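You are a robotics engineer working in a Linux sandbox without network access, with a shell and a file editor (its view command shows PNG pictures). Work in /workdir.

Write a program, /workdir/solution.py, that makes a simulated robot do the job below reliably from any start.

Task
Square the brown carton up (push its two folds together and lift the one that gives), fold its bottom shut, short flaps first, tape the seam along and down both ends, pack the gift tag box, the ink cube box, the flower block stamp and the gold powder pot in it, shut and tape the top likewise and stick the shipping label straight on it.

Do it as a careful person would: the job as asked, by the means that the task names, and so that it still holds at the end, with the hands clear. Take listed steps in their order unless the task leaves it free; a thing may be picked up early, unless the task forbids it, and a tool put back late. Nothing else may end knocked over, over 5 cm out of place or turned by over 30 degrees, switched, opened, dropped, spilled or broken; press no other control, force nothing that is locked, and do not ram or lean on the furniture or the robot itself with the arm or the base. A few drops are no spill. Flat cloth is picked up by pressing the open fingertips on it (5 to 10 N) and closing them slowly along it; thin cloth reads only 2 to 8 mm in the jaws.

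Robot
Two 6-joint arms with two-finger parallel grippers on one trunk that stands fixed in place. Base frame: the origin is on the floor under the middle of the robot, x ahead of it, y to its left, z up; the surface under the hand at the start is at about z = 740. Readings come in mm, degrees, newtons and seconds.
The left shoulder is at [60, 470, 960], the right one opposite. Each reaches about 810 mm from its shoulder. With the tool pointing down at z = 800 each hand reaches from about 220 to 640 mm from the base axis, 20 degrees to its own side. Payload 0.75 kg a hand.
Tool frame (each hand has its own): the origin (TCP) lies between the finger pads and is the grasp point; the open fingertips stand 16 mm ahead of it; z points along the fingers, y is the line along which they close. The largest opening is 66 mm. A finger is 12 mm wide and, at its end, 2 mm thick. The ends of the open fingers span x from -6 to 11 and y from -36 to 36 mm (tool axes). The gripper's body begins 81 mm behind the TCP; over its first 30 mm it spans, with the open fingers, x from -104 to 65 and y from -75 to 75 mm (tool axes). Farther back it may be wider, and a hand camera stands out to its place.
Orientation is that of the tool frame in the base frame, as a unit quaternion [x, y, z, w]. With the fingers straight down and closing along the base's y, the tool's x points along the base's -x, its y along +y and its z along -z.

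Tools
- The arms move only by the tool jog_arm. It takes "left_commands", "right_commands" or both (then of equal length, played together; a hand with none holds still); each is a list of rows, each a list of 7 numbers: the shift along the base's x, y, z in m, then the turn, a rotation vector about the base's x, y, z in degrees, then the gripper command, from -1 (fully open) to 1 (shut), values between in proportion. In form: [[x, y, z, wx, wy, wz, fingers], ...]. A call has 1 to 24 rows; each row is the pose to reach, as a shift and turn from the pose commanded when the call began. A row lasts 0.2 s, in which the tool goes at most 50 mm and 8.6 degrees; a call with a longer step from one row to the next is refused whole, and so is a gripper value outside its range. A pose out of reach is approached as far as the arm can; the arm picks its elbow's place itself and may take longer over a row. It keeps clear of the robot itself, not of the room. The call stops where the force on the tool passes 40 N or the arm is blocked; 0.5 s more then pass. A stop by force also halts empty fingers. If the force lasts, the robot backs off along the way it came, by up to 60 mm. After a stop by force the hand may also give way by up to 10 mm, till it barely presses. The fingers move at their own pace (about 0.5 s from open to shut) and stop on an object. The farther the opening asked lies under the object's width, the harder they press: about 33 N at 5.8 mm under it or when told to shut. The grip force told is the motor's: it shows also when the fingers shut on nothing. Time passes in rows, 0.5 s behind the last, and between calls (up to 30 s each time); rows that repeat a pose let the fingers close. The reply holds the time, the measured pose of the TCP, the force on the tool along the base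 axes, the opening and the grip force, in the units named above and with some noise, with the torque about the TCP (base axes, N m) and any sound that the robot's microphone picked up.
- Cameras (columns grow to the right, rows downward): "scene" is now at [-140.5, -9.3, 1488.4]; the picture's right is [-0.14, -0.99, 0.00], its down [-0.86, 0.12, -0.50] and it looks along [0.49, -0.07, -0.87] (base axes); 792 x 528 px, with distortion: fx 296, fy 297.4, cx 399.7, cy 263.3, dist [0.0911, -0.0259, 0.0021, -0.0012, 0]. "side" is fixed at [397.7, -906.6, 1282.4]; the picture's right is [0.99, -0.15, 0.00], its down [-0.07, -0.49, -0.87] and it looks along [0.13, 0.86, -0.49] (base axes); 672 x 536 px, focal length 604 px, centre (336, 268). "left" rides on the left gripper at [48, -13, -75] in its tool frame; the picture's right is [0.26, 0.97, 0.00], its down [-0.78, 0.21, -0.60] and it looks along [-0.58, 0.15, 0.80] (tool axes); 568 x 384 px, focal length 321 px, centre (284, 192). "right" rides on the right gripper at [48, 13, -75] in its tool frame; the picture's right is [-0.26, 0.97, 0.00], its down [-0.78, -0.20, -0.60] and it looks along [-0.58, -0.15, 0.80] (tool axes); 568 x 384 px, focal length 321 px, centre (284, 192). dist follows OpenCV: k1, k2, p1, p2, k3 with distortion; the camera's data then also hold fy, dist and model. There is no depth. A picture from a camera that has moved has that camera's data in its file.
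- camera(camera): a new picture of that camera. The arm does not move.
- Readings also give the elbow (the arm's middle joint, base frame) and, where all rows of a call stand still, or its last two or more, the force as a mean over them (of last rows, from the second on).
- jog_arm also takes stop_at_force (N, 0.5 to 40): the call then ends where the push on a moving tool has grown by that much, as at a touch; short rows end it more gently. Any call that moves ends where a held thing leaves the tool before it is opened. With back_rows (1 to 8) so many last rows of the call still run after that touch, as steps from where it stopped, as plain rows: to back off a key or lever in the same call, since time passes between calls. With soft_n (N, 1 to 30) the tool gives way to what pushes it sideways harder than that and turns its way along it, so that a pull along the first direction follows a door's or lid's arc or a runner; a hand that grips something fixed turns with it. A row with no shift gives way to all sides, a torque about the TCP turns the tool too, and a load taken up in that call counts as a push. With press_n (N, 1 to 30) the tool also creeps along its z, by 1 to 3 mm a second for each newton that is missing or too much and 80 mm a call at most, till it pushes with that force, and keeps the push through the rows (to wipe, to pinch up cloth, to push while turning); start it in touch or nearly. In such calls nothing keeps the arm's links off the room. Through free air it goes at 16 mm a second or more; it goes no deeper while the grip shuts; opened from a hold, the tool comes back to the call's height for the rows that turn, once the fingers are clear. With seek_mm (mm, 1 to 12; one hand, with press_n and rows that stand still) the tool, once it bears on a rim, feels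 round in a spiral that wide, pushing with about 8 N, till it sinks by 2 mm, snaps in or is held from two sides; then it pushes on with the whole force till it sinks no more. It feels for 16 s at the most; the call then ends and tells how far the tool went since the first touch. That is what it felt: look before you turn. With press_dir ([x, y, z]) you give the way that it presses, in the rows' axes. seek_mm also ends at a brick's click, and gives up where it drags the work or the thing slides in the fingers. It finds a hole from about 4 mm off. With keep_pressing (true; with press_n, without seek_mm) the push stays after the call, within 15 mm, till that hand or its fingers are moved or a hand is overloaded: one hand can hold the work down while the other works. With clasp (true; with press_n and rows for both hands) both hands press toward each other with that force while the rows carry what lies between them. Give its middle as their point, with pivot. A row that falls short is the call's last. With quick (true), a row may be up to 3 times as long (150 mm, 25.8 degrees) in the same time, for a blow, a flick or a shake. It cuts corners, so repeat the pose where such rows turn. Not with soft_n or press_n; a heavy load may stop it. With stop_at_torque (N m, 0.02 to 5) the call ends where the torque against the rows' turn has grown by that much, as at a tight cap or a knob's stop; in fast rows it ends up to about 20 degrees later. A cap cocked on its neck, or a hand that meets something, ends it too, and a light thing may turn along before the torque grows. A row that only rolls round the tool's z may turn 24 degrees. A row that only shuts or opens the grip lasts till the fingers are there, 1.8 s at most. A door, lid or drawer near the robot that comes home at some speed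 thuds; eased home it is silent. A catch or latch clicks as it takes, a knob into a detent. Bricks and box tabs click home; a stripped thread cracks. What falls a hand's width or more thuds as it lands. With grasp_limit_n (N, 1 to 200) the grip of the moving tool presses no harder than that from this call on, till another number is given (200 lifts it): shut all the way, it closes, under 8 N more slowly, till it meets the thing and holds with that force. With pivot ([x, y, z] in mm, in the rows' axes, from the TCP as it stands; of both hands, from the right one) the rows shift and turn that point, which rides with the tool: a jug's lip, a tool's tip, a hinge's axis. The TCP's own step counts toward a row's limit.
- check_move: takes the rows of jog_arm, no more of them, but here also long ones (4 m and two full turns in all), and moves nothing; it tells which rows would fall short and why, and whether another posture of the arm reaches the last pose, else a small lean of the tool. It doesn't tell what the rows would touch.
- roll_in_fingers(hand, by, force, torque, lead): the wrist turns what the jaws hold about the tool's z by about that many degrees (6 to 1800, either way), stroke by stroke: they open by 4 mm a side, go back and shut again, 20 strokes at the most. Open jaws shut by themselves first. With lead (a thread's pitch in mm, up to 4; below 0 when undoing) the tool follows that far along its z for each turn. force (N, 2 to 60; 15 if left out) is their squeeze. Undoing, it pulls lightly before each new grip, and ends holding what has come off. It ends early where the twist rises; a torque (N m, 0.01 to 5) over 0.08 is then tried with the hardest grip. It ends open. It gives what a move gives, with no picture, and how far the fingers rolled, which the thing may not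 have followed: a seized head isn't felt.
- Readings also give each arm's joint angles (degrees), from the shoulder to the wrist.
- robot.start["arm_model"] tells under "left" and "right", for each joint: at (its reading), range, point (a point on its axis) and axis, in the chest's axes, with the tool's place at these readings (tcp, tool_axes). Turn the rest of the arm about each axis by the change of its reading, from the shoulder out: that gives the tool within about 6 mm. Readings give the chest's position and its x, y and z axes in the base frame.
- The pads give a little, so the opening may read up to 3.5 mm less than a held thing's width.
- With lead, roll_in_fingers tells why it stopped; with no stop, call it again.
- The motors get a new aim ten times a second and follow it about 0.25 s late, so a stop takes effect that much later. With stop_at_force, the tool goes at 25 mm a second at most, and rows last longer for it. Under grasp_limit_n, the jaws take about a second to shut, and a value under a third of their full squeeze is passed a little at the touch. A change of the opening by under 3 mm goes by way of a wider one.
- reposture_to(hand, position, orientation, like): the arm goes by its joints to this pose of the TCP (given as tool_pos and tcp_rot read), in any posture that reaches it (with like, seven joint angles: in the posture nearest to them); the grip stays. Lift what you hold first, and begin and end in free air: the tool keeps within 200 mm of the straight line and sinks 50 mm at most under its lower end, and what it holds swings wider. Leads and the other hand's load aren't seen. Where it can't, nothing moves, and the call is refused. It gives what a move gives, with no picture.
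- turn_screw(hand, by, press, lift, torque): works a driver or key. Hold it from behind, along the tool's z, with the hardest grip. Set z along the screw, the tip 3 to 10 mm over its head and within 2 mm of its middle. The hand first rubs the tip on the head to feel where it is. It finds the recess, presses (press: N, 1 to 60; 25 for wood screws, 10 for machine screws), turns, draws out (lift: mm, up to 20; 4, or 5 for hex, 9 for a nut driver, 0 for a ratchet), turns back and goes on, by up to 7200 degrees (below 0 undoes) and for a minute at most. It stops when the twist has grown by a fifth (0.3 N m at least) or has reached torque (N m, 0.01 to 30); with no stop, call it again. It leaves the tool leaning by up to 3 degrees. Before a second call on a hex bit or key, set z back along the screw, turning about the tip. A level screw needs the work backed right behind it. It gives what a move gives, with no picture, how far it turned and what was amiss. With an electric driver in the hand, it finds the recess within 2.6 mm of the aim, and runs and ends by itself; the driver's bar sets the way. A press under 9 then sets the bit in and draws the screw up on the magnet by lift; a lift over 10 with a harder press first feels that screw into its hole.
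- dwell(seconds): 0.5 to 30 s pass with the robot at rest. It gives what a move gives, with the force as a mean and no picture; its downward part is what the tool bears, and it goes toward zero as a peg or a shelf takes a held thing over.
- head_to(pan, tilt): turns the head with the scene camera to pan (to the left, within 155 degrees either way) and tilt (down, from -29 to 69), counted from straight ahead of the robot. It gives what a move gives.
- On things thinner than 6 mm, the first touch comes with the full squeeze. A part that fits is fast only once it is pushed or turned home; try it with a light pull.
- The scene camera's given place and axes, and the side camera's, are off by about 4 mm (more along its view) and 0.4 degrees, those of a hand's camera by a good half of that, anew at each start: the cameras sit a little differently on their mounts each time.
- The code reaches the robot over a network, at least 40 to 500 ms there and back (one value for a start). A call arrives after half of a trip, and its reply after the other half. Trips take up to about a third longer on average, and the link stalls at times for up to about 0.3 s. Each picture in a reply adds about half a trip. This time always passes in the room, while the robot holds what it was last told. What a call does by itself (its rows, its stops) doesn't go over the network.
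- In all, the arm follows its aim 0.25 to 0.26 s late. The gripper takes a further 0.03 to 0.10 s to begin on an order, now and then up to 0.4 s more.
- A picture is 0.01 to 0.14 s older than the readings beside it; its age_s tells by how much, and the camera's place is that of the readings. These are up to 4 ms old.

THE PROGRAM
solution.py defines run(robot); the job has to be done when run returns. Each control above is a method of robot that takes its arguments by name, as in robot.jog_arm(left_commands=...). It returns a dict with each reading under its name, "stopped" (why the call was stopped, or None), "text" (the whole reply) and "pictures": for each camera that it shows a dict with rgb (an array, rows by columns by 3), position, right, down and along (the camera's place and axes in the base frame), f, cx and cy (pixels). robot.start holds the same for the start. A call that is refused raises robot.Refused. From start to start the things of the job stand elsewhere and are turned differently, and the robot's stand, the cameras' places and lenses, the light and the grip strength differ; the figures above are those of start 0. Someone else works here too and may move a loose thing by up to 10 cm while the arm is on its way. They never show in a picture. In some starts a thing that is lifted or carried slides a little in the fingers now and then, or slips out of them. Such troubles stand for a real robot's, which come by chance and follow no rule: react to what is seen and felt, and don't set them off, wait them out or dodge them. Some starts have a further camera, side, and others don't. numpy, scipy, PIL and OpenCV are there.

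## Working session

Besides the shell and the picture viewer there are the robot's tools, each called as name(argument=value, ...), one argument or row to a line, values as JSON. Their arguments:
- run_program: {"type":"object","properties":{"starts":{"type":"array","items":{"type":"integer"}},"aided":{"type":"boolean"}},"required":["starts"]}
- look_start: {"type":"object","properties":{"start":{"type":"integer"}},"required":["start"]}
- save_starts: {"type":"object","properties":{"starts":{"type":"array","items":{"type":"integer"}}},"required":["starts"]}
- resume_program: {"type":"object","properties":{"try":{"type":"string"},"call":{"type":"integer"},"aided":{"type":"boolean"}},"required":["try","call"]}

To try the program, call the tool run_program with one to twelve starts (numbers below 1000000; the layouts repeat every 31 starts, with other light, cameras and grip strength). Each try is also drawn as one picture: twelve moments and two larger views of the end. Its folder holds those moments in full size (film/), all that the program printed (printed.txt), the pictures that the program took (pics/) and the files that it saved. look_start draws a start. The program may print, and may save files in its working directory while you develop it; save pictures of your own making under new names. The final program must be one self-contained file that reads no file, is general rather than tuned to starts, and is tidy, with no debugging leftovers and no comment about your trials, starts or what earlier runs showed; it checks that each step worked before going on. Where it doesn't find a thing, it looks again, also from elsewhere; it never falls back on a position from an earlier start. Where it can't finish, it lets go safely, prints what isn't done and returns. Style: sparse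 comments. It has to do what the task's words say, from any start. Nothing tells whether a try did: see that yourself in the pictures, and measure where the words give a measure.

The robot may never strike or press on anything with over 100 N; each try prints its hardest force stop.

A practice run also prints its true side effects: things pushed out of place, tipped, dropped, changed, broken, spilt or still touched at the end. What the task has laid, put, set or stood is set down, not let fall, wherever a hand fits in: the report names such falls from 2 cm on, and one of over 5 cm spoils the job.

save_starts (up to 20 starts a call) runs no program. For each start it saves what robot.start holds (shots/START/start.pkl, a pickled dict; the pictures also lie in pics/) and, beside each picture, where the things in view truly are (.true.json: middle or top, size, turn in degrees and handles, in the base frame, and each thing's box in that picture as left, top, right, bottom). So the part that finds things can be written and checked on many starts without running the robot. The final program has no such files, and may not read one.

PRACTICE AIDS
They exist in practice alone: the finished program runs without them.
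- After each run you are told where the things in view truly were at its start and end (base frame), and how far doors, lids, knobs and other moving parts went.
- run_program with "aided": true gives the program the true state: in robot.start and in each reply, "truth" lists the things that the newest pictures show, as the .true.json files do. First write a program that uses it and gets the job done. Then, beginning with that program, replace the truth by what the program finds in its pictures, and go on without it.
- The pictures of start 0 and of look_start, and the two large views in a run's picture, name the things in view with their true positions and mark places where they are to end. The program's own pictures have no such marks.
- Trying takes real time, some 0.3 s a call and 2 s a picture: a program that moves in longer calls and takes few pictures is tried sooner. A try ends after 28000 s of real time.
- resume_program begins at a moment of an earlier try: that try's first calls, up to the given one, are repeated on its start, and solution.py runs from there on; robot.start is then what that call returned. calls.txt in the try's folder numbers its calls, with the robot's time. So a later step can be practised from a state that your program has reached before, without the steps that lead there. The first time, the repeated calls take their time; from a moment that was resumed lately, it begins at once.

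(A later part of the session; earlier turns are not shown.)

```bash
cd /workdir && cat src/b_view.py src/c_space.py src/d_carton.py
```

```text
# ---------------------------------------------------------------- pictures

class View:
    """A picture with its camera."""

    def __init__(self, picture):
        self.rgb = np.asarray(picture["rgb"])
        u, _, v = np.linalg.svd(np.column_stack([picture["right"], picture["down"], picture["along"]]))
        self.pose = Pose(picture["position"], u @ v)
        self.focal = vec(picture["f"], picture.get("fy", picture["f"]))
        self.centre = vec(picture["cx"], picture["cy"]) - 0.5
        self.lens = np.array(picture.get("dist", np.zeros(5)), float)
        self.smooth = cv2.GaussianBlur(self.rgb.astype(np.float32), (0, 0), 0.7)
        r, g, _ = cv2.split(self.smooth)
        self.green = (g - r) / (g + r + 12)

    def project(self, P):
        q = self.pose.local(P)
        depth = np.maximum(q[..., 2], 1e-3)
        x, y = np.clip(q[..., 0] / depth, -1.8, 1.8), np.clip(q[..., 1] / depth, -1.8, 1.8)
        k1, k2, p1, p2, k3 = self.lens
        r = x * x + y * y
        gain = 1 + r * (k1 + r * (k2 + r * k3))
        bent = [x * gain + 2 * p1 * x * y + p2 * (r + 2 * x * x), y * gain + p1 * (r + 2 * y * y) + 2 * p2 * x * y]
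        return np.stack(bent, -1) * self.focal + self.centre

    def local_rays(self, uv):
        uv = np.asarray(uv, float)
        if not uv.size:
            return np.zeros((0, 3))
        flat = cv2.undistortPoints(((uv - self.centre) / self.focal).reshape(-1, 1, 2), np.eye(3), self.lens)
        return np.concatenate([flat.reshape(uv.shape), np.ones(uv.shape[:-1] + (1,))], -1)

    def hit(self, uv, z):
        """Where the pixels' rays meet the height z."""
        d = self.local_rays(uv) @ self.pose.R.T
        return self.pose.p + d * ((z - self.pose.p[2]) / d[..., 2])[..., None]

    def sample(self, image, P):
        """The image's values at a 2-D array of points; NaN outside."""
        uv = self.project(P).astype(np.float32)
        return cv2.remap(image, uv[..., 0], uv[..., 1], cv2.INTER_LINEAR, borderValue=(np.nan,) * 3)


def grid(plane, xs, ys):
    X, Y = np.meshgrid(xs, ys, indexing="ij")
    return plane(np.stack([X, Y, np.zeros_like(X)], -1))


def blobs(mask, least):
    """The pixel lists (row, column) of the mask's regions, largest first."""
    count, labels, stats, _ = cv2.connectedComponentsWithStats(mask.astype(np.uint8), connectivity=4)
    order = sorted(range(1, count), key=lambda i: -stats[i, cv2.CC_STAT_AREA])
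    return [np.argwhere(labels == i) for i in order if stats[i, cv2.CC_STAT_AREA] >= least]


def disc(size):
    return cv2.getStructuringElement(cv2.MORPH_ELLIPSE, (size, size))


# ---------------------------------------------------------------- calibration on the cutting mat

MAT = vec(180, 220)


def mat_marks(kind):
    """Points on the mat's rim or grid lines, and the lines' normals."""
    points, normals = [], []
    for axis in (0, 1):
        across, along = np.eye(3)[axis], np.eye(3)[1 - axis]
        if kind == "rim":
            places, step = (-MAT[axis], MAT[axis]), 4.0
        else:
            pitch = 50 if kind == "heavy" else 10
            places, step = [c for c in range(10 - int(MAT[axis]), int(MAT[axis]), 10) if c % pitch == 0], 10.0
        for c in places:
            for t in np.arange(15 - MAT[1 - axis], MAT[1 - axis] - 14, step):
                points.append(across * c + along * t)
                normals.append(across * (np.sign(c) if kind == "rim" else 1))
    return np.array(points), np.array(normals)


MAT_MARKS = {kind: mat_marks(kind) for kind in ("rim", "heavy", "thin")}


def find_marks(view, kind, reach):
    """With the view's pose in the mat's frame: rays to the marks found, their lines and pixels per mm."""
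    P, N = MAT_MARKS[kind]
    uv = view.project(P)
    seen = (view.pose.local(P)[:, 2] > 30) & (uv > -40).all(1) & (uv < np.add(view.rgb.shape[1::-1], 40)).all(1)
    if not seen.any():
        return np.zeros((0, 3)), np.zeros((0, 3)), np.zeros((0, 3)), np.zeros(0)
    P, N = P[seen], N[seen]
    T = np.cross(N, EZ)
    half, step = max(3, round(3 * view.pose.p[2] / view.focal[0])), 0.5 if reach > 5 else 0.25
    t, k = np.arange(-reach - half, reach + half + 0.01, step), int(half / step)
    X = P[:, None] + N[:, None] * t[None, :, None]
    green = view.sample(view.green, X)
    if kind == "rim":
        total = np.cumsum(np.clip(np.nan_to_num(green) / 0.1, -1, 1), 1)
        score = (2 * total[:, k:-k] - total[:, :-2 * k] - total[:, 2 * k:]) / (2 * k)
        found = score.max(1) > 0.55
        slope = np.nan_to_num(np.gradient(view.sample(view.smooth[..., 0] - view.smooth[..., 1], X), axis=1))
        weight = np.clip(slope[:, k:-k], 0, None) ** 2
    else:
        light = np.log(1 + sum(view.sample(view.smooth[..., 1], X + T[:, None] * s) for s in (-2.5, 0, 2.5)))
        score = np.nan_to_num(light[:, k:-k] - np.maximum(light[:, :-2 * k], light[:, 2 * k:]), nan=-1)
        score[~((green[:, :-2 * k] > 0.06) & (green[:, 2 * k:] > 0.06))] = -1
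        found = score.max(1) > (0.12 if kind == "heavy" else 0.035)
        weight = np.clip(score - 0.5 * score.max(1, keepdims=True), 0, None)
    weight = weight * (np.abs(np.arange(score.shape[1]) - score.argmax(1)[:, None]) <= 0.7 * k)
    Q = P + N * ((weight * t[k:-k]).sum(1) / (weight.sum(1) + 1e-9))[:, None]
    uv = view.project(Q)
    a, b = view.project(Q + T) - uv, view.project(Q + N) - uv
    scale = np.abs(a[:, 0] * b[:, 1] - a[:, 1] * b[:, 0]) / (np.linalg.norm(a, axis=1) + 1e-9)
    if kind == "thin":
        found &= scale > 0.6
    return view.local_rays(uv[found]), P[found], N[found], scale[found]


def mark_errors(camera, marks):
    rays, P, N, scale = marks
    d = rays @ camera.R.T
    return ((camera.p - d * (camera.p[2] / d[:, 2])[:, None] - P) * N).sum(1) * scale


def nudge(x):
    return Pose(x[:3], turn(x[3:6]))


def register(view, mat, stages):
    """Aligns a picture with the mat, coarse to fine. Returns the marks and the camera in the mat's frame."""
    view = copy.copy(view)
    view.pose = start = mat.inv() @ view.pose
    x = np.zeros(6)
    for kinds, tolerance, (mm, degrees) in stages:
        marks = [np.concatenate(part) for part in zip(*[find_marks(view, *kind) for kind in kinds])]
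        if len(marks[0]) < 30:
            return None
        x, e, _ = gauss_newton(lambda x: np.r_[mark_errors(start @ nudge(x), marks), x[:3] / mm, x[3:] / degrees],
                               x, 8, np.r_[np.full(len(marks[0]), tolerance), np.full(6, 1e3)])
        view.pose = start @ nudge(x)
    good = np.abs(e[:-6]) < 0.6
    if good.sum() < 100 or np.median(np.abs(e[:-6])) > 0.25:
        return None
    return [part[good] for part in marks], view.pose


SCENE_STAGES = [([("rim", 25)], 3, (1, 0.2)), ([("rim", 10)], 1, (2, 0.3)), ([("rim", 5)], 0.5, (8, 0.8))]
HAND_STAGES = [([("rim", 35)], 4, (0.7, 0.2)), ([("rim", 12)], 1.5, (0.7, 0.2)),
               ([("rim", 8), ("heavy", 8)], 1.5, (10, 3)), ([("rim", 5), ("heavy", 5)], 1.5, (10, 3)),
               ([("rim", 3), ("thin", 3)], 0.5, (30, 10)), ([("rim", 3), ("thin", 2)], 0.5, (30, 10))]


def find_mat(view):
    """The mat's frame: the place where a green rectangle of its size has the best rim."""
    xs, ys = np.arange(100, 850, 4.0), np.arange(-500, 600, 4.0)
    green = np.clip(np.nan_to_num(view.sample(view.green, grid(Pose(EZ * TABLE, np.eye(3)), xs, ys))) / 0.1, -1, 1)
    X, Y = np.meshgrid(np.arange(-260, 261, 4.0), np.arange(-280, 281, 4.0), indexing="ij")
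    best = (0, None)
    for yaw in np.arange(-12, 12.1, 1.5):
        out = np.maximum(np.abs(X * cos(yaw) + Y * sin(yaw)) - MAT[0], np.abs(Y * cos(yaw) - X * sin(yaw)) - MAT[1])
        kernel = (-np.sign(out) * (np.abs(out) < 16)).astype(np.float32)
        score = cv2.filter2D(green, -1, kernel / np.abs(kernel).sum(), borderType=cv2.BORDER_CONSTANT)
        i, j = np.unravel_index(score.argmax(), score.shape)
        if score[i, j] > best[0]:
            best = (score[i, j], Pose((xs[i], ys[j], TABLE), rz(yaw)))
    return best[1] if best[0] > 0.4 else None


class Calibration:
    """Joint offsets, camera mounts and the mat's place, fitted to all pictures of the mat at once."""

    SPREAD = np.r_[10, 10, 1.5, np.tile(np.r_[[1.5] * 6, [2.0] * 3, [0.25] * 3], 2), 3, 3, 5, [0.4] * 3]

    def __init__(self, rig, scene, mat):
        self.rig, self.scene, self.mat = rig, scene.pose, mat
        self.shots, self.x = [], np.zeros(len(self.SPREAD))

    def add(self, view):
        found = register(view, self.rig.mat, SCENE_STAGES if view.name == "scene" else HAND_STAGES)
        if found is None:
            return False
        marks, camera = found
        _, _, covariance = gauss_newton(lambda x: mark_errors(camera @ nudge(x), marks) / 0.5, np.zeros(6), 1)
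        floor = np.diag(np.r_[[0.3] * 3, [0.08] * 3] ** 2) * (0.05 if view.name == "scene" else 1)
        shot = {"name": view.name, "camera": camera, "weight": np.linalg.cholesky(np.linalg.inv(covariance + floor)).T}
        if view.name != "scene":
            arm = self.rig[view.name]
            shot["q"] = arm.q - arm.offset
            shot["on_tool"] = forward(view.name, arm.q_read).inv() @ arm.read @ view.on_tool
        self.shots.append(shot)
        self.fit()
        return True

    def unpack(self, x):
        arms = {h: (x[3 + 12 * i:9 + 12 * i], nudge(x[9 + 12 * i:])) for i, h in enumerate(HANDS)}
        return Pose(self.mat.p + vec(x[0], x[1], 0), rz(x[2]) @ self.mat.R), arms, nudge(x[27:])

    def errors(self, x):
        mat, arms, head = self.unpack(x)
        out = []
        for shot in self.shots:
            name = shot["name"]
            if name == "scene":
                camera = self.scene @ head
            else:
                camera = forward(name, shot["q"] + arms[name][0]) @ shot["on_tool"] @ arms[name][1]
            miss = (mat @ shot["camera"]).inv() @ camera
            out.append(shot["weight"] @ np.r_[miss.p, np.degrees(cv2.Rodrigues(miss.R)[0].ravel())])
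        return np.array(out)

    def fit(self):
        robust = np.r_[np.full(6 * len(self.shots), 3.0), np.full(len(self.x), 1e3)]
        self.x = gauss_newton(lambda x: np.r_[self.errors(x).ravel(), x / self.SPREAD], self.x, 3, robust)[0]
        self.rig.mat, arms, self.rig.head = self.unpack(self.x)
        for h in HANDS:
            self.rig[h].offset, self.rig[h].mount = arms[h]

    def count(self, name):
        fits = np.linalg.norm(self.errors(self.x), axis=1) < 8
        return sum(ok and shot["name"] == name for ok, shot in zip(fits, self.shots))


def rest_pose(hand):
    return Pose((330, -SIDE[hand] * 520, 1060), aim(0))


def survey_pose(hand, spot, yaw, pitch, roll, distance):
    """The tool pose whose camera sees spot between the fingers; angles as for the right hand."""
    s = SIDE[hand]
    R = aim(s * yaw, pitch, s * roll)
    return Pose(spot - R @ (unit([-0.4, -0.1 * s, 0.9]) * distance + vec(48, 13 * s, -75)), R)


SURVEY = [((-130, -170), 20, 95, 0, 330), ((-130, -170), 50, 80, 100, 300), ((130, -170), 30, 80, -90, 310),
          ((-110, 150), 65, 55, 150, 330), ((130, -170), 80, 30, 160, 300), ((-130, -170), 100, 55, 80, 280),
          ((-130, -170), 0, 60, -110, 290), ((130, 150), 45, 60, 0, 380), ((130, -170), 40, 75, 20, 300),
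          ((-130, -170), 60, 60, -150, 300)]


def calibrate(rig):
    rig.move({h: rest_pose(h) for h in HANDS}, speed=45)
    for pan, tilt in ((2, 50), (-10, 45), (15, 55)):
        rig.call("head_to", pan=pan, tilt=tilt)
        scene = rig.look("scene")
        rig.mat = find_mat(scene)
        if rig.mat is not None:
            fit = Calibration(rig, scene, rig.mat)
            if fit.add(scene):
                break
    else:
        raise Failed("the cutting mat was not found")
    for hand in HANDS:
        for (x, y), *angles in SURVEY:
            pose = survey_pose(hand, rig.mat(x, SIDE[hand] * y, 0), *angles)
            if fit.count(hand) < 6 and inverse(hand, pose) is not None:
                rig.swing(hand, pose)
                fit.add(rig.look(hand))
        rig.swing(hand, rest_pose(hand))
        if fit.count(hand) < 3:
            raise Failed(f"the {hand} arm could not be calibrated")
    return fit


# ---------------------------------------------------------------- keeping clear

def block(pose, low, high):
    """A box given by two corners in a frame, as (frame of its middle, half sizes)."""
    low, high = vec(*low), vec(*high)
    return Pose(pose((low + high) / 2), pose.R), np.abs(high - low) / 2


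WORLD = Pose(np.zeros(3), np.eye(3))


def hand_balls(hand, width):
    """Balls (x, y, z, radius) in the tool frame that cover the fingers, then the rest of the hand."""
    balls = []
    for z in (13, 4, -8, -22, -38, -55, -72):
        radius = min(2.5 + (16 - z) * 0.16, 12)
        spread = min(6 + (16 - z) * 0.3, 27) - radius
        balls += [(1.5 + a * spread, b * (width / 2 + radius - 1), z, radius) for a in (-1, 1) for b in (-1, 1)]
    balls += [(x, y, -97, 16) for x in (-8, 10) for y in np.linspace(-61, 61, 7)]
    s = SIDE[hand]
    balls += [(52, 13 * s, -92, 15), (32, 13 * s, -100, 10), (-10, 0, -135, 29), (-5, 0, -168, 29), (0, 0, -200, 33),
              (-55, 0, -138, 17), (-88, -6, -126, 26), (-88, 6, -126, 26)]
    return np.array(balls, float)


FINGER_BALLS = 28


def arm_balls(hand, q, local):
    tool, _, points = chain(hand, q)
    forearm = points[3] + np.linspace(0.12, 1, 9)[:, None] * (points[2] - points[3])
    return np.r_[tool(local[:, :3]), forearm], np.r_[local[:, 3], 38, 40, 38, np.full(6, 30.0)]


class Space:
    """What one arm, with what it carries, has to keep clear of."""

    def __init__(self, rig, hand, without=(), other=True, width=None):
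        self.hand, arm = hand, rig[hand]
        self.local = hand_balls(hand, arm.width if width is None else width)
        if arm.cargo is not None:
            self.local = np.r_[self.local, arm.cargo]
        self.names, blocks = [], []
        for name, thing in rig.things.items():
            if name not in without:
                parts = thing if isinstance(thing, list) else thing.blocks()
                blocks += parts
                self.names += [name] * len(parts)
        self.axes = np.array([b.R for b, _ in blocks])
        self.middles = np.array([b.p @ b.R for b, _ in blocks])
        self.halves = np.array([half for _, half in blocks])
        self.other = None
        if other:
            mate = rig[HANDS[hand == "left"]]
            local = hand_balls(mate.hand, mate.width)
            self.other = arm_balls(mate.hand, mate.q, local if mate.cargo is None else np.r_[local, mate.cargo])
            self.names.append("other arm")

    def gaps(self, q, first=0):
        """The distance to each obstacle, of the balls from first on."""
        centres, radii = (part[first:] for part in arm_balls(self.hand, q, self.local))
        out = np.abs(centres @ self.axes - self.middles[:, None]) - self.halves[:, None]
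        gaps = (np.linalg.norm(np.maximum(out, 0), axis=2) + np.minimum(out.max(2), 0) - radii).min(1)
        if self.other is None:
            return gaps
        return np.r_[gaps, (cdist(centres, self.other[0]) - radii[:, None] - self.other[1]).min()]

    def route(self, start, goal, margin=25.0):
        """Joint angles to pass through; the margin shrinks near ends that are themselves close to something."""
        ends = [(q, self.gaps(q)) for q in (start, goal)]

        def free(a, b):
            way = joint_line(a, b, 14)
            for q in way[np.argsort(-np.arange(len(way)) * 0.618 % 1)]:
                need = np.min([g - 2 + 0.15 * np.abs((q - e) * LEVER).sum() for e, g in ends], axis=0)
                if (self.gaps(q) < np.minimum(need, margin)).any():
                    return False
            return True

        if free(start, goal):
            return [goal]
        rng = np.random.default_rng(0)
        trees = [[[start]], [[goal]]]
        for _ in range(500):
            side = int(len(trees[0]) > len(trees[1])) if rng.random() < 0.7 else rng.integers(2)
            path = trees[side][rng.integers(len(trees[side]))]
            pose = forward(self.hand, path[-1])
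            shift = (-pose.R[:, 2] * rng.uniform(0, 90) + EZ * rng.uniform(0, 90) + rng.normal(0, 20, 3)
                     + unit(SHOULDER[self.hand] - pose.p) * rng.uniform(0, 70))
            via = inverse(self.hand, pose + shift * rng.uniform(0.3, 1), path[-1])
            if via is not None and len(path) > 1 and rng.random() < 0.5:
                via[3:] += ((goal, start)[side] - via)[3:] * rng.random(3)
            if via is None or abs(via[4]) < 12 or not free(path[-1], via):
                continue
            trees[side].append(path + [via])
            for mate in sorted(trees[1 - side], key=lambda p: len(p) + rng.random())[:4] + trees[1 - side][-2:]:
                if free(via, mate[-1]):
                    whole = path + [via] + mate[::-1]
                    whole = whole[::-1] if side else whole
                    short = [start]
                    while len(whole) > 1:
                        whole = whole[next(i for i in range(len(whole) - 1, 0, -1)
                                           if i == 1 or free(whole[0], whole[i])):]
                        short.append(whole[0])
                    return short[1:]
        raise Failed(f"no free way for the {self.hand} arm")


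LEVER = vec(7, 6, 5, 2, 3, 1)


def joint_line(a, b, step):
    """Joint angles from a to b; where the wrist passes through straight, the other joints wait."""
    corners = [a, b]
    if a[4] * b[4] < 0:
        middle = a + (b - a) * a[4] / (a[4] - b[4])
        corners[1:1] = [middle + np.eye(6)[4] * 11 * np.sign(end[4]) for end in (a, b)]
    out = []
    for a, b in zip(corners, corners[1:]):
        count = int(max(np.abs((b - a) * LEVER).sum() / step, np.abs(b - a).max() / 8)) + 1
        out += [a + (b - a) * t for t in np.arange(1, count + 1) / count]
    return np.array(out)


def follow(hand, q, poses):
    """The joint angles along straight moves through poses, and the least room to limits and wrist flips."""
    track, least = [q], room(q)
    for a, b in zip(poses, poses[1:]):
        far, angle = a.apart(b)
        count = int(max(far / 20, angle / 8)) + 1
        for t in np.arange(1, count + 1) / count:
            q = inverse(hand, a.towards(b, t), track[-1])
            if q is None:
                return track, -1
            least = min(least, room(q), 35 - np.abs(q - track[-1]).max(), abs(q[4]) + 2)
            track.append(q)
    return track, least


def posture_for(rig, hand, poses):
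    """The posture in which to begin a run of poses, or None; of the roomy ones, the nearest."""
    rated = [(follow(hand, q, poses)[1], q) for q in postures(hand, poses[0])]
    rated = [(min(least, 15) - np.abs(q - rig[hand].q).sum() / 100, q) for least, q in rated if least > 1]
    return max(rated, key=lambda r: r[0])[1] if rated else None


def travel(rig, hand, *poses, grip=None, margin=25.0):
    """Goes through free air to the first pose, in a posture that suits the poses after it."""
    arm = rig[hand]
    goal = posture_for(rig, hand, poses)
    if goal is None:
        raise Failed(f"the {hand} arm does not reach {np.round(poses[0].p)}")
    grip = arm.grip if grip is None else grip
    space = Space(rig, hand, width=max(arm.width, 33 * (1 - grip)))
    route = [arm.goal] + space.route(arm.goal, goal, margin)
    arm.trim = np.zeros(6)
    stopped = rig.play({hand: [(q, grip, NOTHING) for a, b in zip(route, route[1:]) for q in joint_line(a, b, 55)]}, 1)
    if not stopped and np.abs(arm.q - goal).max() > 20:
        stopped = rig.swing(hand, poses[0], goal)
    if stopped:
        raise Failed(f"the {hand} arm was stopped on its way: {stopped}")


# ---------------------------------------------------------------- the carton's shape

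LENGTH, WIDTH, CARD, FLAP = 105.0, 75.0, 3.5, 75.0
SHORT, LONG = ((1, 0), (-1, 0)), ((0, 1), (0, -1))


def hinge_of(n):
    """Half the box's size along the wall's normal n, the hinge's height and half the flap's width."""
    return (LENGTH, 42.0, WIDTH - 3) if n[0] else (WIDTH, 46.0, LENGTH - 3)


class Carton:
    """The squared carton. Its frame has x along the seam and z towards the end being worked on."""

    def __init__(self, pose):
        self.pose = pose
        self.flaps = {(n, end): 0.0 for n in SHORT + LONG for end in (1, -1)}

    def flap(self, n, angle=None, end=1):
        """A flap's frame on its hinge: x runs out along the flap, z out of its outer face."""
        angle = self.flaps[n, end] if angle is None else angle
        half, height, _ = hinge_of(n)
        out, up = vec(*n, 0), EZ * end
        along, normal = up * cos(angle) - out * sin(angle), out * cos(angle) + up * sin(angle)
        return self.pose @ Pose(out * half + up * height, np.column_stack([along, np.cross(normal, along), normal]))

    def blocks(self):
        parts = []
        for n in SHORT + LONG:
            _, height, half = hinge_of(n)
            parts.append(block(self.flap(n, 0), (-2 * height, -half - 5, 0), (0, half + 5, CARD)))
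            parts += [block(self.flap(n, end=end), (0, -half, 0), (FLAP, half, CARD)) for end in (1, -1)]
        return parts
```

```bash
cd /workdir && cat dev/devtools.py dev/dry.py dev/off2.py dev/lay.py
```

```text
# ---- development only
import pickle, json, time, base64, traceback
np.set_printoptions(precision=1, suppress=True, linewidth=170)
_T0 = time.time()
class DEV: calls=0; t=0; truth={}; n=0; robot=None
def log(*a):
    with open('log.txt', 'a') as f: print(f'[{DEV.calls} {DEV.t:.0f}s]', *a, file=f)
_call = Rig.call
def _dcall(self, name, **args):
    try: r = _call(self, name, **args)
    except Exception as e:
        log('REFUSED', name, e); raise
    if name != 'check_move': DEV.calls += 1
    DEV.t = r.get('t', DEV.t)
    if r.get('truth') is not None: DEV.truth = {t['name'].replace('brown carton ', ''): t for t in r['truth']}
    if name != 'camera':
        for l in r['text'].split('\n'):
            k = l.split(':')[0]
            if not (k.startswith(('left_', 'right_', 'chest', 'head pan')) or k == 't' or 'joints allow' in k): log('  text:', l[:260])
    return r
Rig.call = _dcall
_look = Rig.look
def _dlook(self, name):
    if DRY: return
    v = _look(self, name); w = copy.copy(v); del w.smooth, w.green
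    d = dict(w.__dict__); d['pose'] = (v.pose.p, v.pose.R); d.pop('on_tool', None); d['truth'] = DEV.truth
    d['arms'] = {h: (self[h].pose.p, self[h].pose.R, self[h].width, self[h].q) for h in HANDS}
    if self.mat is not None: d['mat'] = (self.mat.p, self.mat.R)
    pickle.dump(d, open(f'v{DEV.calls:03d}_{name}.pkl', 'wb')); cv2.imwrite(f'v{DEV.calls:03d}_{name}.jpg', v.rgb[:, :, ::-1], [1, 92])
    return v
Rig.look = _dlook
def side(rig):
    try: p = rig.call('camera', camera='side')['pictures']['side']
    except Exception: return
    cv2.imwrite(f'v{DEV.calls:03d}_side.jpg', p['rgb'][:, :, ::-1], [1, 92])
def st(rig, h):
    a = rig[h]; return f"{h[0]} p{a.pose.p} err{a.pose.p-a.target.p} {turn_of(a.pose.R@a.target.R.T)} F{a.force} w{a.width}"
def tr(*names):
    out = []
    for n, t in DEV.truth.items():
        if names and not any(k in n for k in names): continue
        out.append(f"{n}={t['now']:.0f}" if 'now' in t else f"{n}@{t.get('centre', t.get('top'))} y{t.get('yaw')} t{t.get('tilt')}")
    return '; '.join(out)
def enc(o):
    if isinstance(o, np.ndarray): return {'__a': o.tolist()}
    if isinstance(o, (np.floating, np.integer, np.bool_)): return o.item()
    if isinstance(o, dict): return {'__d': [[k, enc(v)] for k, v in o.items()]}
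    if isinstance(o, tuple): return {'__t': [enc(v) for v in o]}
    if isinstance(o, list): return [enc(v) for v in o]
    if o is DEV.robot: return {'__r': 0}
    if isinstance(o, View): return None
    if hasattr(o, '__dict__'): return {'__o': type(o).__name__, 'v': enc(o.__dict__)}
    return o
def tup(k): return tuple(map(tup,k)) if isinstance(k,list) else k
def dec(o):
    if isinstance(o, list): return [dec(v) for v in o]
    if not isinstance(o, dict): return o
    if '__a' in o: return np.array(o['__a'])
    if '__d' in o: return {tup(k): dec(v) for k, v in o['__d']}
    if '__t' in o: return tuple(dec(v) for v in o['__t'])
    if '__r' in o: return DEV.robot
    x = object.__new__(globals()[o['__o']]); x.__dict__.update(dec(o['v']))
    if o['__o']=='Arm': x.__dict__.setdefault('push',NOTHING); x.__dict__.setdefault('contact',TIP); x.__dict__.setdefault('cargo',None)
    if o['__o']=='Rig': x.__dict__.setdefault('things',{})
    return x
def ckpt(name, state):
    json.dump({'calls': DEV.calls, 't': DEV.t, 'state': enc(state)}, open(f'ck_{name}.json', 'w')); log('CKPT', name, 'real', round(time.time() - _T0))
def restore(robot):
    DEV.robot = robot
    if RESUME is None: return None
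    r = json.loads(RESUME); DEV.calls, DEV.t = r['calls'], r['t']; S=dec(r['state'])
    if 'box' in S and 'rig' in S: S['rig'].things['carton']=S['box']
    return S
def tip(p,R): return Pose(vec(*p)-R@vec(2.5,0,16),R)
ROLLER_=vec(231,-32,0)
def gunpose(roller,az,e):
    R=rz(az)@ry(e)@rx(90); return Pose(vec(*roller)-R@ROLLER_,R)
def gun(): return str([(n,t.get('centre'),t.get('yaw'),t.get('tilt'),t.get('handles'),t.get('size')) for n,t in DEV.truth.items() if 'tape' in n])
def truegun():
    t=DEV.truth['teal tape gun']; return vec(*t['handles'][0]),vec(*t['centre']),t['yaw'],t['tilt']
def tipf(p,R,f=0): return Pose(vec(*p)-R@vec(2.5,34*f,16),R)
def er(rig,h):
    a=rig[h]; return f"{h[0]}e{a.pose.p-a.target.p} F{np.round(a.force).astype(int)}"
def angs():
    T=DEV.truth; g=lambda n: f"{T[n]['now']:.0f}" if n in T else '?'
    c=T.get('brown carton')
    return f"th{g('left wall')} B[{' '.join(g(k+' bottom flap') for k in ('left','right','front','back'))}] T[{' '.join(g(k+' top flap') for k in ('left','right','front','back'))}] "+(f"{[int(v) for v in c['centre']]} y{c['yaw']:.0f} t{c['tilt']}" if c else '')
def shot(rig,tag=''):
    side(rig); log(tag,angs(),'|',er(rig,'left'),er(rig,'right'))
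REC=[]
_upd=Arm.update
def _dupd(self,r):
    _upd(self,r); self.torque=np.array(r[self.hand+'_ft_torque'],float)
Arm.update=_dupd
def rec(rig):
    for h in HANDS:
        a=rig[h]; qc=inverse(h,a.command,a.q_read); qr=inverse(h,a.read,a.q_read)
        if qc is not None and qr is not None: REC.append((h,qc,qr,a.force,a.torque))
    pickle.dump(REC,open('rec.pkl','wb'))
def best(h,*poses):
    out=[]
    for q0 in postures(h,poses[0]):
        q=q0; m=room(q)
        for a,b in zip(poses,poses[1:]):
            for t in np.linspace(0,1,7)[1:]:
                ps=postures(h,a.towards(b,t))
                if not ps: m=-99; break
                n=min(ps,key=lambda x:np.abs(x-q).sum()); m=min(m,room(n),40-np.abs(n-q).max()); q=n
        out.append((m,q0))
    m,q=max(out,key=lambda o:o[0]); log('best',h,round(m),q); return q
def angs():
    T=DEV.truth; g=lambda n: f"{T[n]['now']:.0f}" if n in T else '?'
    c=T.get('brown carton'); th=[T[n]['now'] for n in ('left wall','right wall') if n in T]+[180-T[n]['now'] for n in ('back wall',) if n in T]
    return f"th{round(th[0]) if th else '?'} B[{' '.join(g(k+' bottom flap') for k in ('left','right','front','back'))}] T[{' '.join(g(k+' top flap') for k in ('left','right','front','back'))}] "+(f"{[int(v) for v in c['centre']]} y{c['yaw']:.0f} t{c['tilt']}" if c else '')
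def shot2(rig,tag=''):
    rig.look('scene'); T=DEV.truth; side(rig); DEV.truth={**T,**DEV.truth}; log(tag,angs(),'|',er(rig,'left'),er(rig,'right'))
def truebox():
    """box frame from truth of the walls' flaps (Z towards the bottom)"""
    T=DEV.truth; P=[];Q=[]
    for n,q in (('brown carton',(0,-76.7,0)),('back wall',(0,76.7,0)),('left wall',(-106.7,0,0)),('right wall',(106.7,0,0))):
        if n in T: P.append(T[n]['centre']); Q.append(q)
    for e,s in (('bottom',1),('top',-1)):
        for n,q in (('front',(0,-75,46*s)),('back',(0,75,46*s)),('left',(-105,0,42*s)),('right',(105,0,42*s))):
            if f'{n} {e} flap' in T: P.append(T[f'{n} {e} flap']['pivot']); Q.append(q)
    P,Q=np.array(P,float),np.array(Q,float); u,_,v=np.linalg.svd((P-P.mean(0)).T@(Q-Q.mean(0))); R=u@np.diag([1,1,np.linalg.det(u@v)])@v
    return Pose(P.mean(0)-R@Q.mean(0),R)
def shot2(rig,tag=''):
    rig.look('scene'); T=DEV.truth; side(rig); DEV.truth={**T,**DEV.truth}; B=truebox()
    log(tag,angs().split('] [')[0],'box',B.p,f'y{B.yaw:.0f}',np.round(B.R[:,2],2).tolist(),'|',er(rig,'left'),er(rig,'right')); return B
def flap(U,n,a,r,s=0,d=5.5):
    """point on the outside of the flap with outward normal n (box axes, U upright)"""
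    n=vec(*n,0); half,h=(105,42) if n[0] else (75,46)
    return U(n*half+EZ*h+(EZ*cos(a)-n*sin(a))*r+(n*cos(a)+EZ*sin(a))*d+np.cross(EZ,n)*s)
def upright(B): return Pose(B.p,rz(B.yaw))
def furnish(rig,gun=(479,-268,-7),feeder=(474,-449,-112),board=(412,348,177)):
    T=rig.things; m=rig.mat
    T['table']=[block(WORLD,(m.p[0]-215,-1200,600),(1400,1200,TABLE))]; T['platform']=[block(WORLD,(-300,-700,600),(175,700,835))]
    g=Pose((gun[0],gun[1],TABLE),rz(gun[2])); g=Pose(g(-93.5,-17.5,0),g.R)
    T['gun']=[block(g,(-65,-12,0),(70,12,45)),block(g,(70,-30,0),(180,80,58)),block(g,(180,-50,0),(243,0,56))]
    T['feeder']=[block(Pose((*feeder[:2],TABLE),rz(feeder[2])),(-60,-90,0),(60,60,76))]
    T['goods']=[block(Pose((*board[:2],TABLE),rz(board[2])),(-70,-145,0),(70,145,8)),block(Pose((*board[:2],TABLE),rz(board[2])),(-55,-135,0),(55,135,49))]
    T['sheet']=[block(m,(215,-200,0),(420,200,60)),block(m,(270,-200,0),(420,200,140)),block(m,(325,-200,0),(420,200,230))]
NAMES={(1,0):'right',(-1,0):'left',(0,1):'back',(0,-1):'front'}
def see(rig,box,tag='',pic=True):
    """carton belief from truth (box.flip: top end is up)"""
    if DRY: return
    rig.look('scene'); T=DEV.truth
    if pic: side(rig); DEV.truth={**T,**DEV.truth}
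    B=truebox(); flip=getattr(box,'flip',None)
    box.pose=B if flip is None else Pose(B.p,B.R@flip)
    for (n,end) in box.flaps:
        m=vec(*n,end) if flip is None else flip@vec(*n,end); k=f"{NAMES[round(m[0]),round(m[1])]} {'bottom' if m[2]>0 else 'top'} flap"
        if k in DEV.truth: box.flaps[n,end]=DEV.truth[k]['now']
    log(tag,angs().split('] [')[0],'box',box.pose.p,f'y{box.pose.yaw:.0f}',np.round(box.pose.R[:,2],2).tolist(),'|',er(rig,'left'),er(rig,'right'))
DRY=False
def edge_grip(box,n,end,angle,p=20,r=52,deep=12):
    F=box.flap(n,angle); inward=-end*box.pose.R[:,0]
    z=inward*cos(p)-F.R[:,0]*sin(p); y=np.cross(z,-F.R[:,0]*cos(p)-inward*sin(p))
    return Pose(F(r,0,CARD/2)-inward*(102-deep),frame(z,y))
GUN_BALLS=np.array([(x,0,0,19) for x in range(-50,70,22)]+[(125+27*cos(a),25+27*sin(a),0,30) for a in range(0,360,45)]+[(185,0,0,26),(205,-24,-12,15),(205,-24,12,15)]+[(230,-37,z,12) for z in (-14,0,14)],float)
def gunerr(rig,hold,tag=''):
    """true gun against belief, in the believed gun frame"""
    if DRY: return
    side(rig)
    if 'teal tape gun' not in DEV.truth: rig.look('scene')
    t=DEV.truth.get('teal tape gun')
    if not t: log(tag,'no gun'); return
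    g=rig['right'].pose@hold.inv(); h=g.local(t['handles'][0]); c=g.local(t['centre']); d=c-h
    log(tag,'handle',h,'droop',round(np.degrees(np.arctan2(d[2],d[0])),1),'swing',round(heading(d)-10.6,1),'w',rig['right'].width,angs().split('] T')[0],er(rig,'left'),er(rig,'right'))
def takegun(rig,S,X=52,dz=4,pitch=0,gun=(479,-268,-7)):
    R=rig['right']; G=Pose((*gun[:2],769),rz(gun[2])); G=Pose(G(-93.5,-17.5,0),G.R); hold=Pose((X,0,dz),ry(-pitch)@aim(180,90)); P=G@hold
    rig.go('right',P.ahead(-40),grip=opening(44)); rig.settle('right'); rig.go('right',P,speed=10); rig.jaws('right',SHUT,4)
    hold=S['hold']=G.inv()@R.pose; R.load=(0.4,hold.inv()(110,10,0)); R.cargo=np.c_[hold.inv()(GUN_BALLS[:,:3]),GUN_BALLS[:,3]]; rig.things.pop('gun',None)
    return G,hold
def roll(rig,hold,U,tag='',pic=True):
    """believed and true roller place in the box frame (z from the top face)"""
    if DRY: return
    if pic: side(rig)
    g=rig['right'].pose@hold.inv(); p=U.local(g(ROLLER_))-EZ*49.5; t=DEV.truth.get('teal tape gun'); q=None
    if t and pic:
        h,c=vec(*t['handles'][0]),vec(*t['centre']); d=g.R.T@(c-h); Rg=g.R@ry(-np.degrees(np.arctan2(d[2],d[0])))@rz(heading(d)-10.6); q=U.local(c+Rg@(ROLLER_-vec(93.5,17.5,0)))-EZ*49.5
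    b=DEV.truth.get('brown carton')
    log(tag,'roller',p,'true',q,'box',None if not b else U.local(b['centre'])+vec(0,76.7,0),angs().split('] T')[0][5:],'w',rig['right'].width,'F',np.round(U.R.T@rig['right'].force),np.round(rig['left'].force))
# dry run of solution.py: perfect robot, reports reach errors and clearances
import sys,os,tempfile
src=open('/workdir/solution.py').read(); os.chdir(tempfile.mkdtemp()); G={}; exec(compile(src,'solution.py','exec'),G); globals().update({k:v for k,v in G.items() if not k.startswith('__')})
G['DRY']=True; G['log']=lambda *a: print(*a); G['side']=lambda rig: None; G['ckpt']=lambda n,s: print('CKPT',n)
def where():
    f=sys._getframe(2); out=[]
    while f:
        if f.f_code.co_filename=='solution.py' and f.f_code.co_name not in ('move','go','jaws','settle','travel','play'): out.append(f'{f.f_code.co_name}:{f.f_lineno}')
        f=f.f_back
    return out[0] if out else '?'
def put(a,q,grip): a.goal=q; a.grip=grip; a.q_read=q-a.offset-FLEX*weight_torque(a.hand,q,a.load); a.read=forward(a.hand,a.q_read); a.width=33*(1-grip)
def play(self,tracks,hold,**o):
    w=where(); worst={}; lim={h:(99,99,0) for h in tracks}
    for i in range(len(next(iter(tracks.values())))):
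        for h in tracks:
            q=tracks[h][i][0]; lim[h]=(min(lim[h][0],room(q)),min(lim[h][1],abs(q[4])),max(lim[h][2],np.abs(q-self[h].goal).max())); put(self[h],q,tracks[h][i][1]); self[h].push=tracks[h][i][2]
        for h in tracks:
            s=Space(self,h)
            for n,g,gb in zip(s.names,s.gaps(self[h].goal),s.gaps(self[h].goal,FINGER_BALLS)):
                if n=='carton': g=gb
                worst[h[0],n]=min(worst.get((h[0],n),999),g)
    bad=[f'{h}:{n} {g:.0f}' for (h,n),g in worst.items() if g<12]+[f'{h[0]}:room {l[0]:.0f} q4 {l[1]:.0f} step {l[2]:.0f}' for h,l in lim.items() if l[0]<5 or l[1]<8 or l[2]>20]
    if bad: print(' ',w,'; '.join(bad))
def swing(self,hand,pose,near=None):
    q=self.solve(hand,pose,near); a=self[hand]; q0=a.goal; print(' ',where(),'swing',hand,q0.round(),q.round())
    for t in np.linspace(0,1,12): put(a,q0+(q-q0)*t,a.grip)
Rig.play=play; Rig.swing=swing; Rig.call=lambda self,name,**k: {'stopped':None}
t=time.time(); G['run'](None); print('dry ok',round(time.time()-t,1),'s')
import sys; sys.path.append('/workdir')
import glob,sys,time
src=''.join(open(f).read() for f in sorted(glob.glob('/workdir/src/*.py')))+'RESUME=None\n'+open('/workdir/dev/devtools.py').read()
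exec(compile(src,'lib','exec')); DRY=True
exec(open('/workdir/dev/off2.py').read())
def truths(s):
    T={}
    for f in glob.glob(f'/workdir/shots/{s}/**/*.true.json',recursive=True):
        j=json.load(open(f)); j=j['things'] if isinstance(j,dict) and 'things' in j else j
        for t in j: T[t['name']]=t
    return T
if __name__=='__main__':
  ims=[]
  for s in range(31):
    st_=pickle.load(open(f'/workdir/shots/{s}/start.pkl','rb')); v=View(st_['pictures']['scene']); m=find_mat(v); T=truths(s)
    print(s,None if m is None else (m.p[:2].tolist(),round(m.yaw,1)),T['shipping label']['centre'][:2],T['shipping label']['yaw'],'side' in st_['pictures'],end=' | ' if s%2==0 else '\n')
    im=np.nan_to_num(v.sample(v.smooth,grid(Pose(EZ*TABLE,np.eye(3)),np.arange(850,150,-3.),np.arange(700,-700,-3.)))).astype(np.uint8)[:,:,::-1].copy(); ims.append(im)
  import mont; mont.mont(ims[:16],'/workdir/v/a.png',4,labels=[str(i) for i in range(16)]); mont.mont(ims[16:],'/workdir/v/b.png',4,labels=[str(i) for i in range(16,31)])
```

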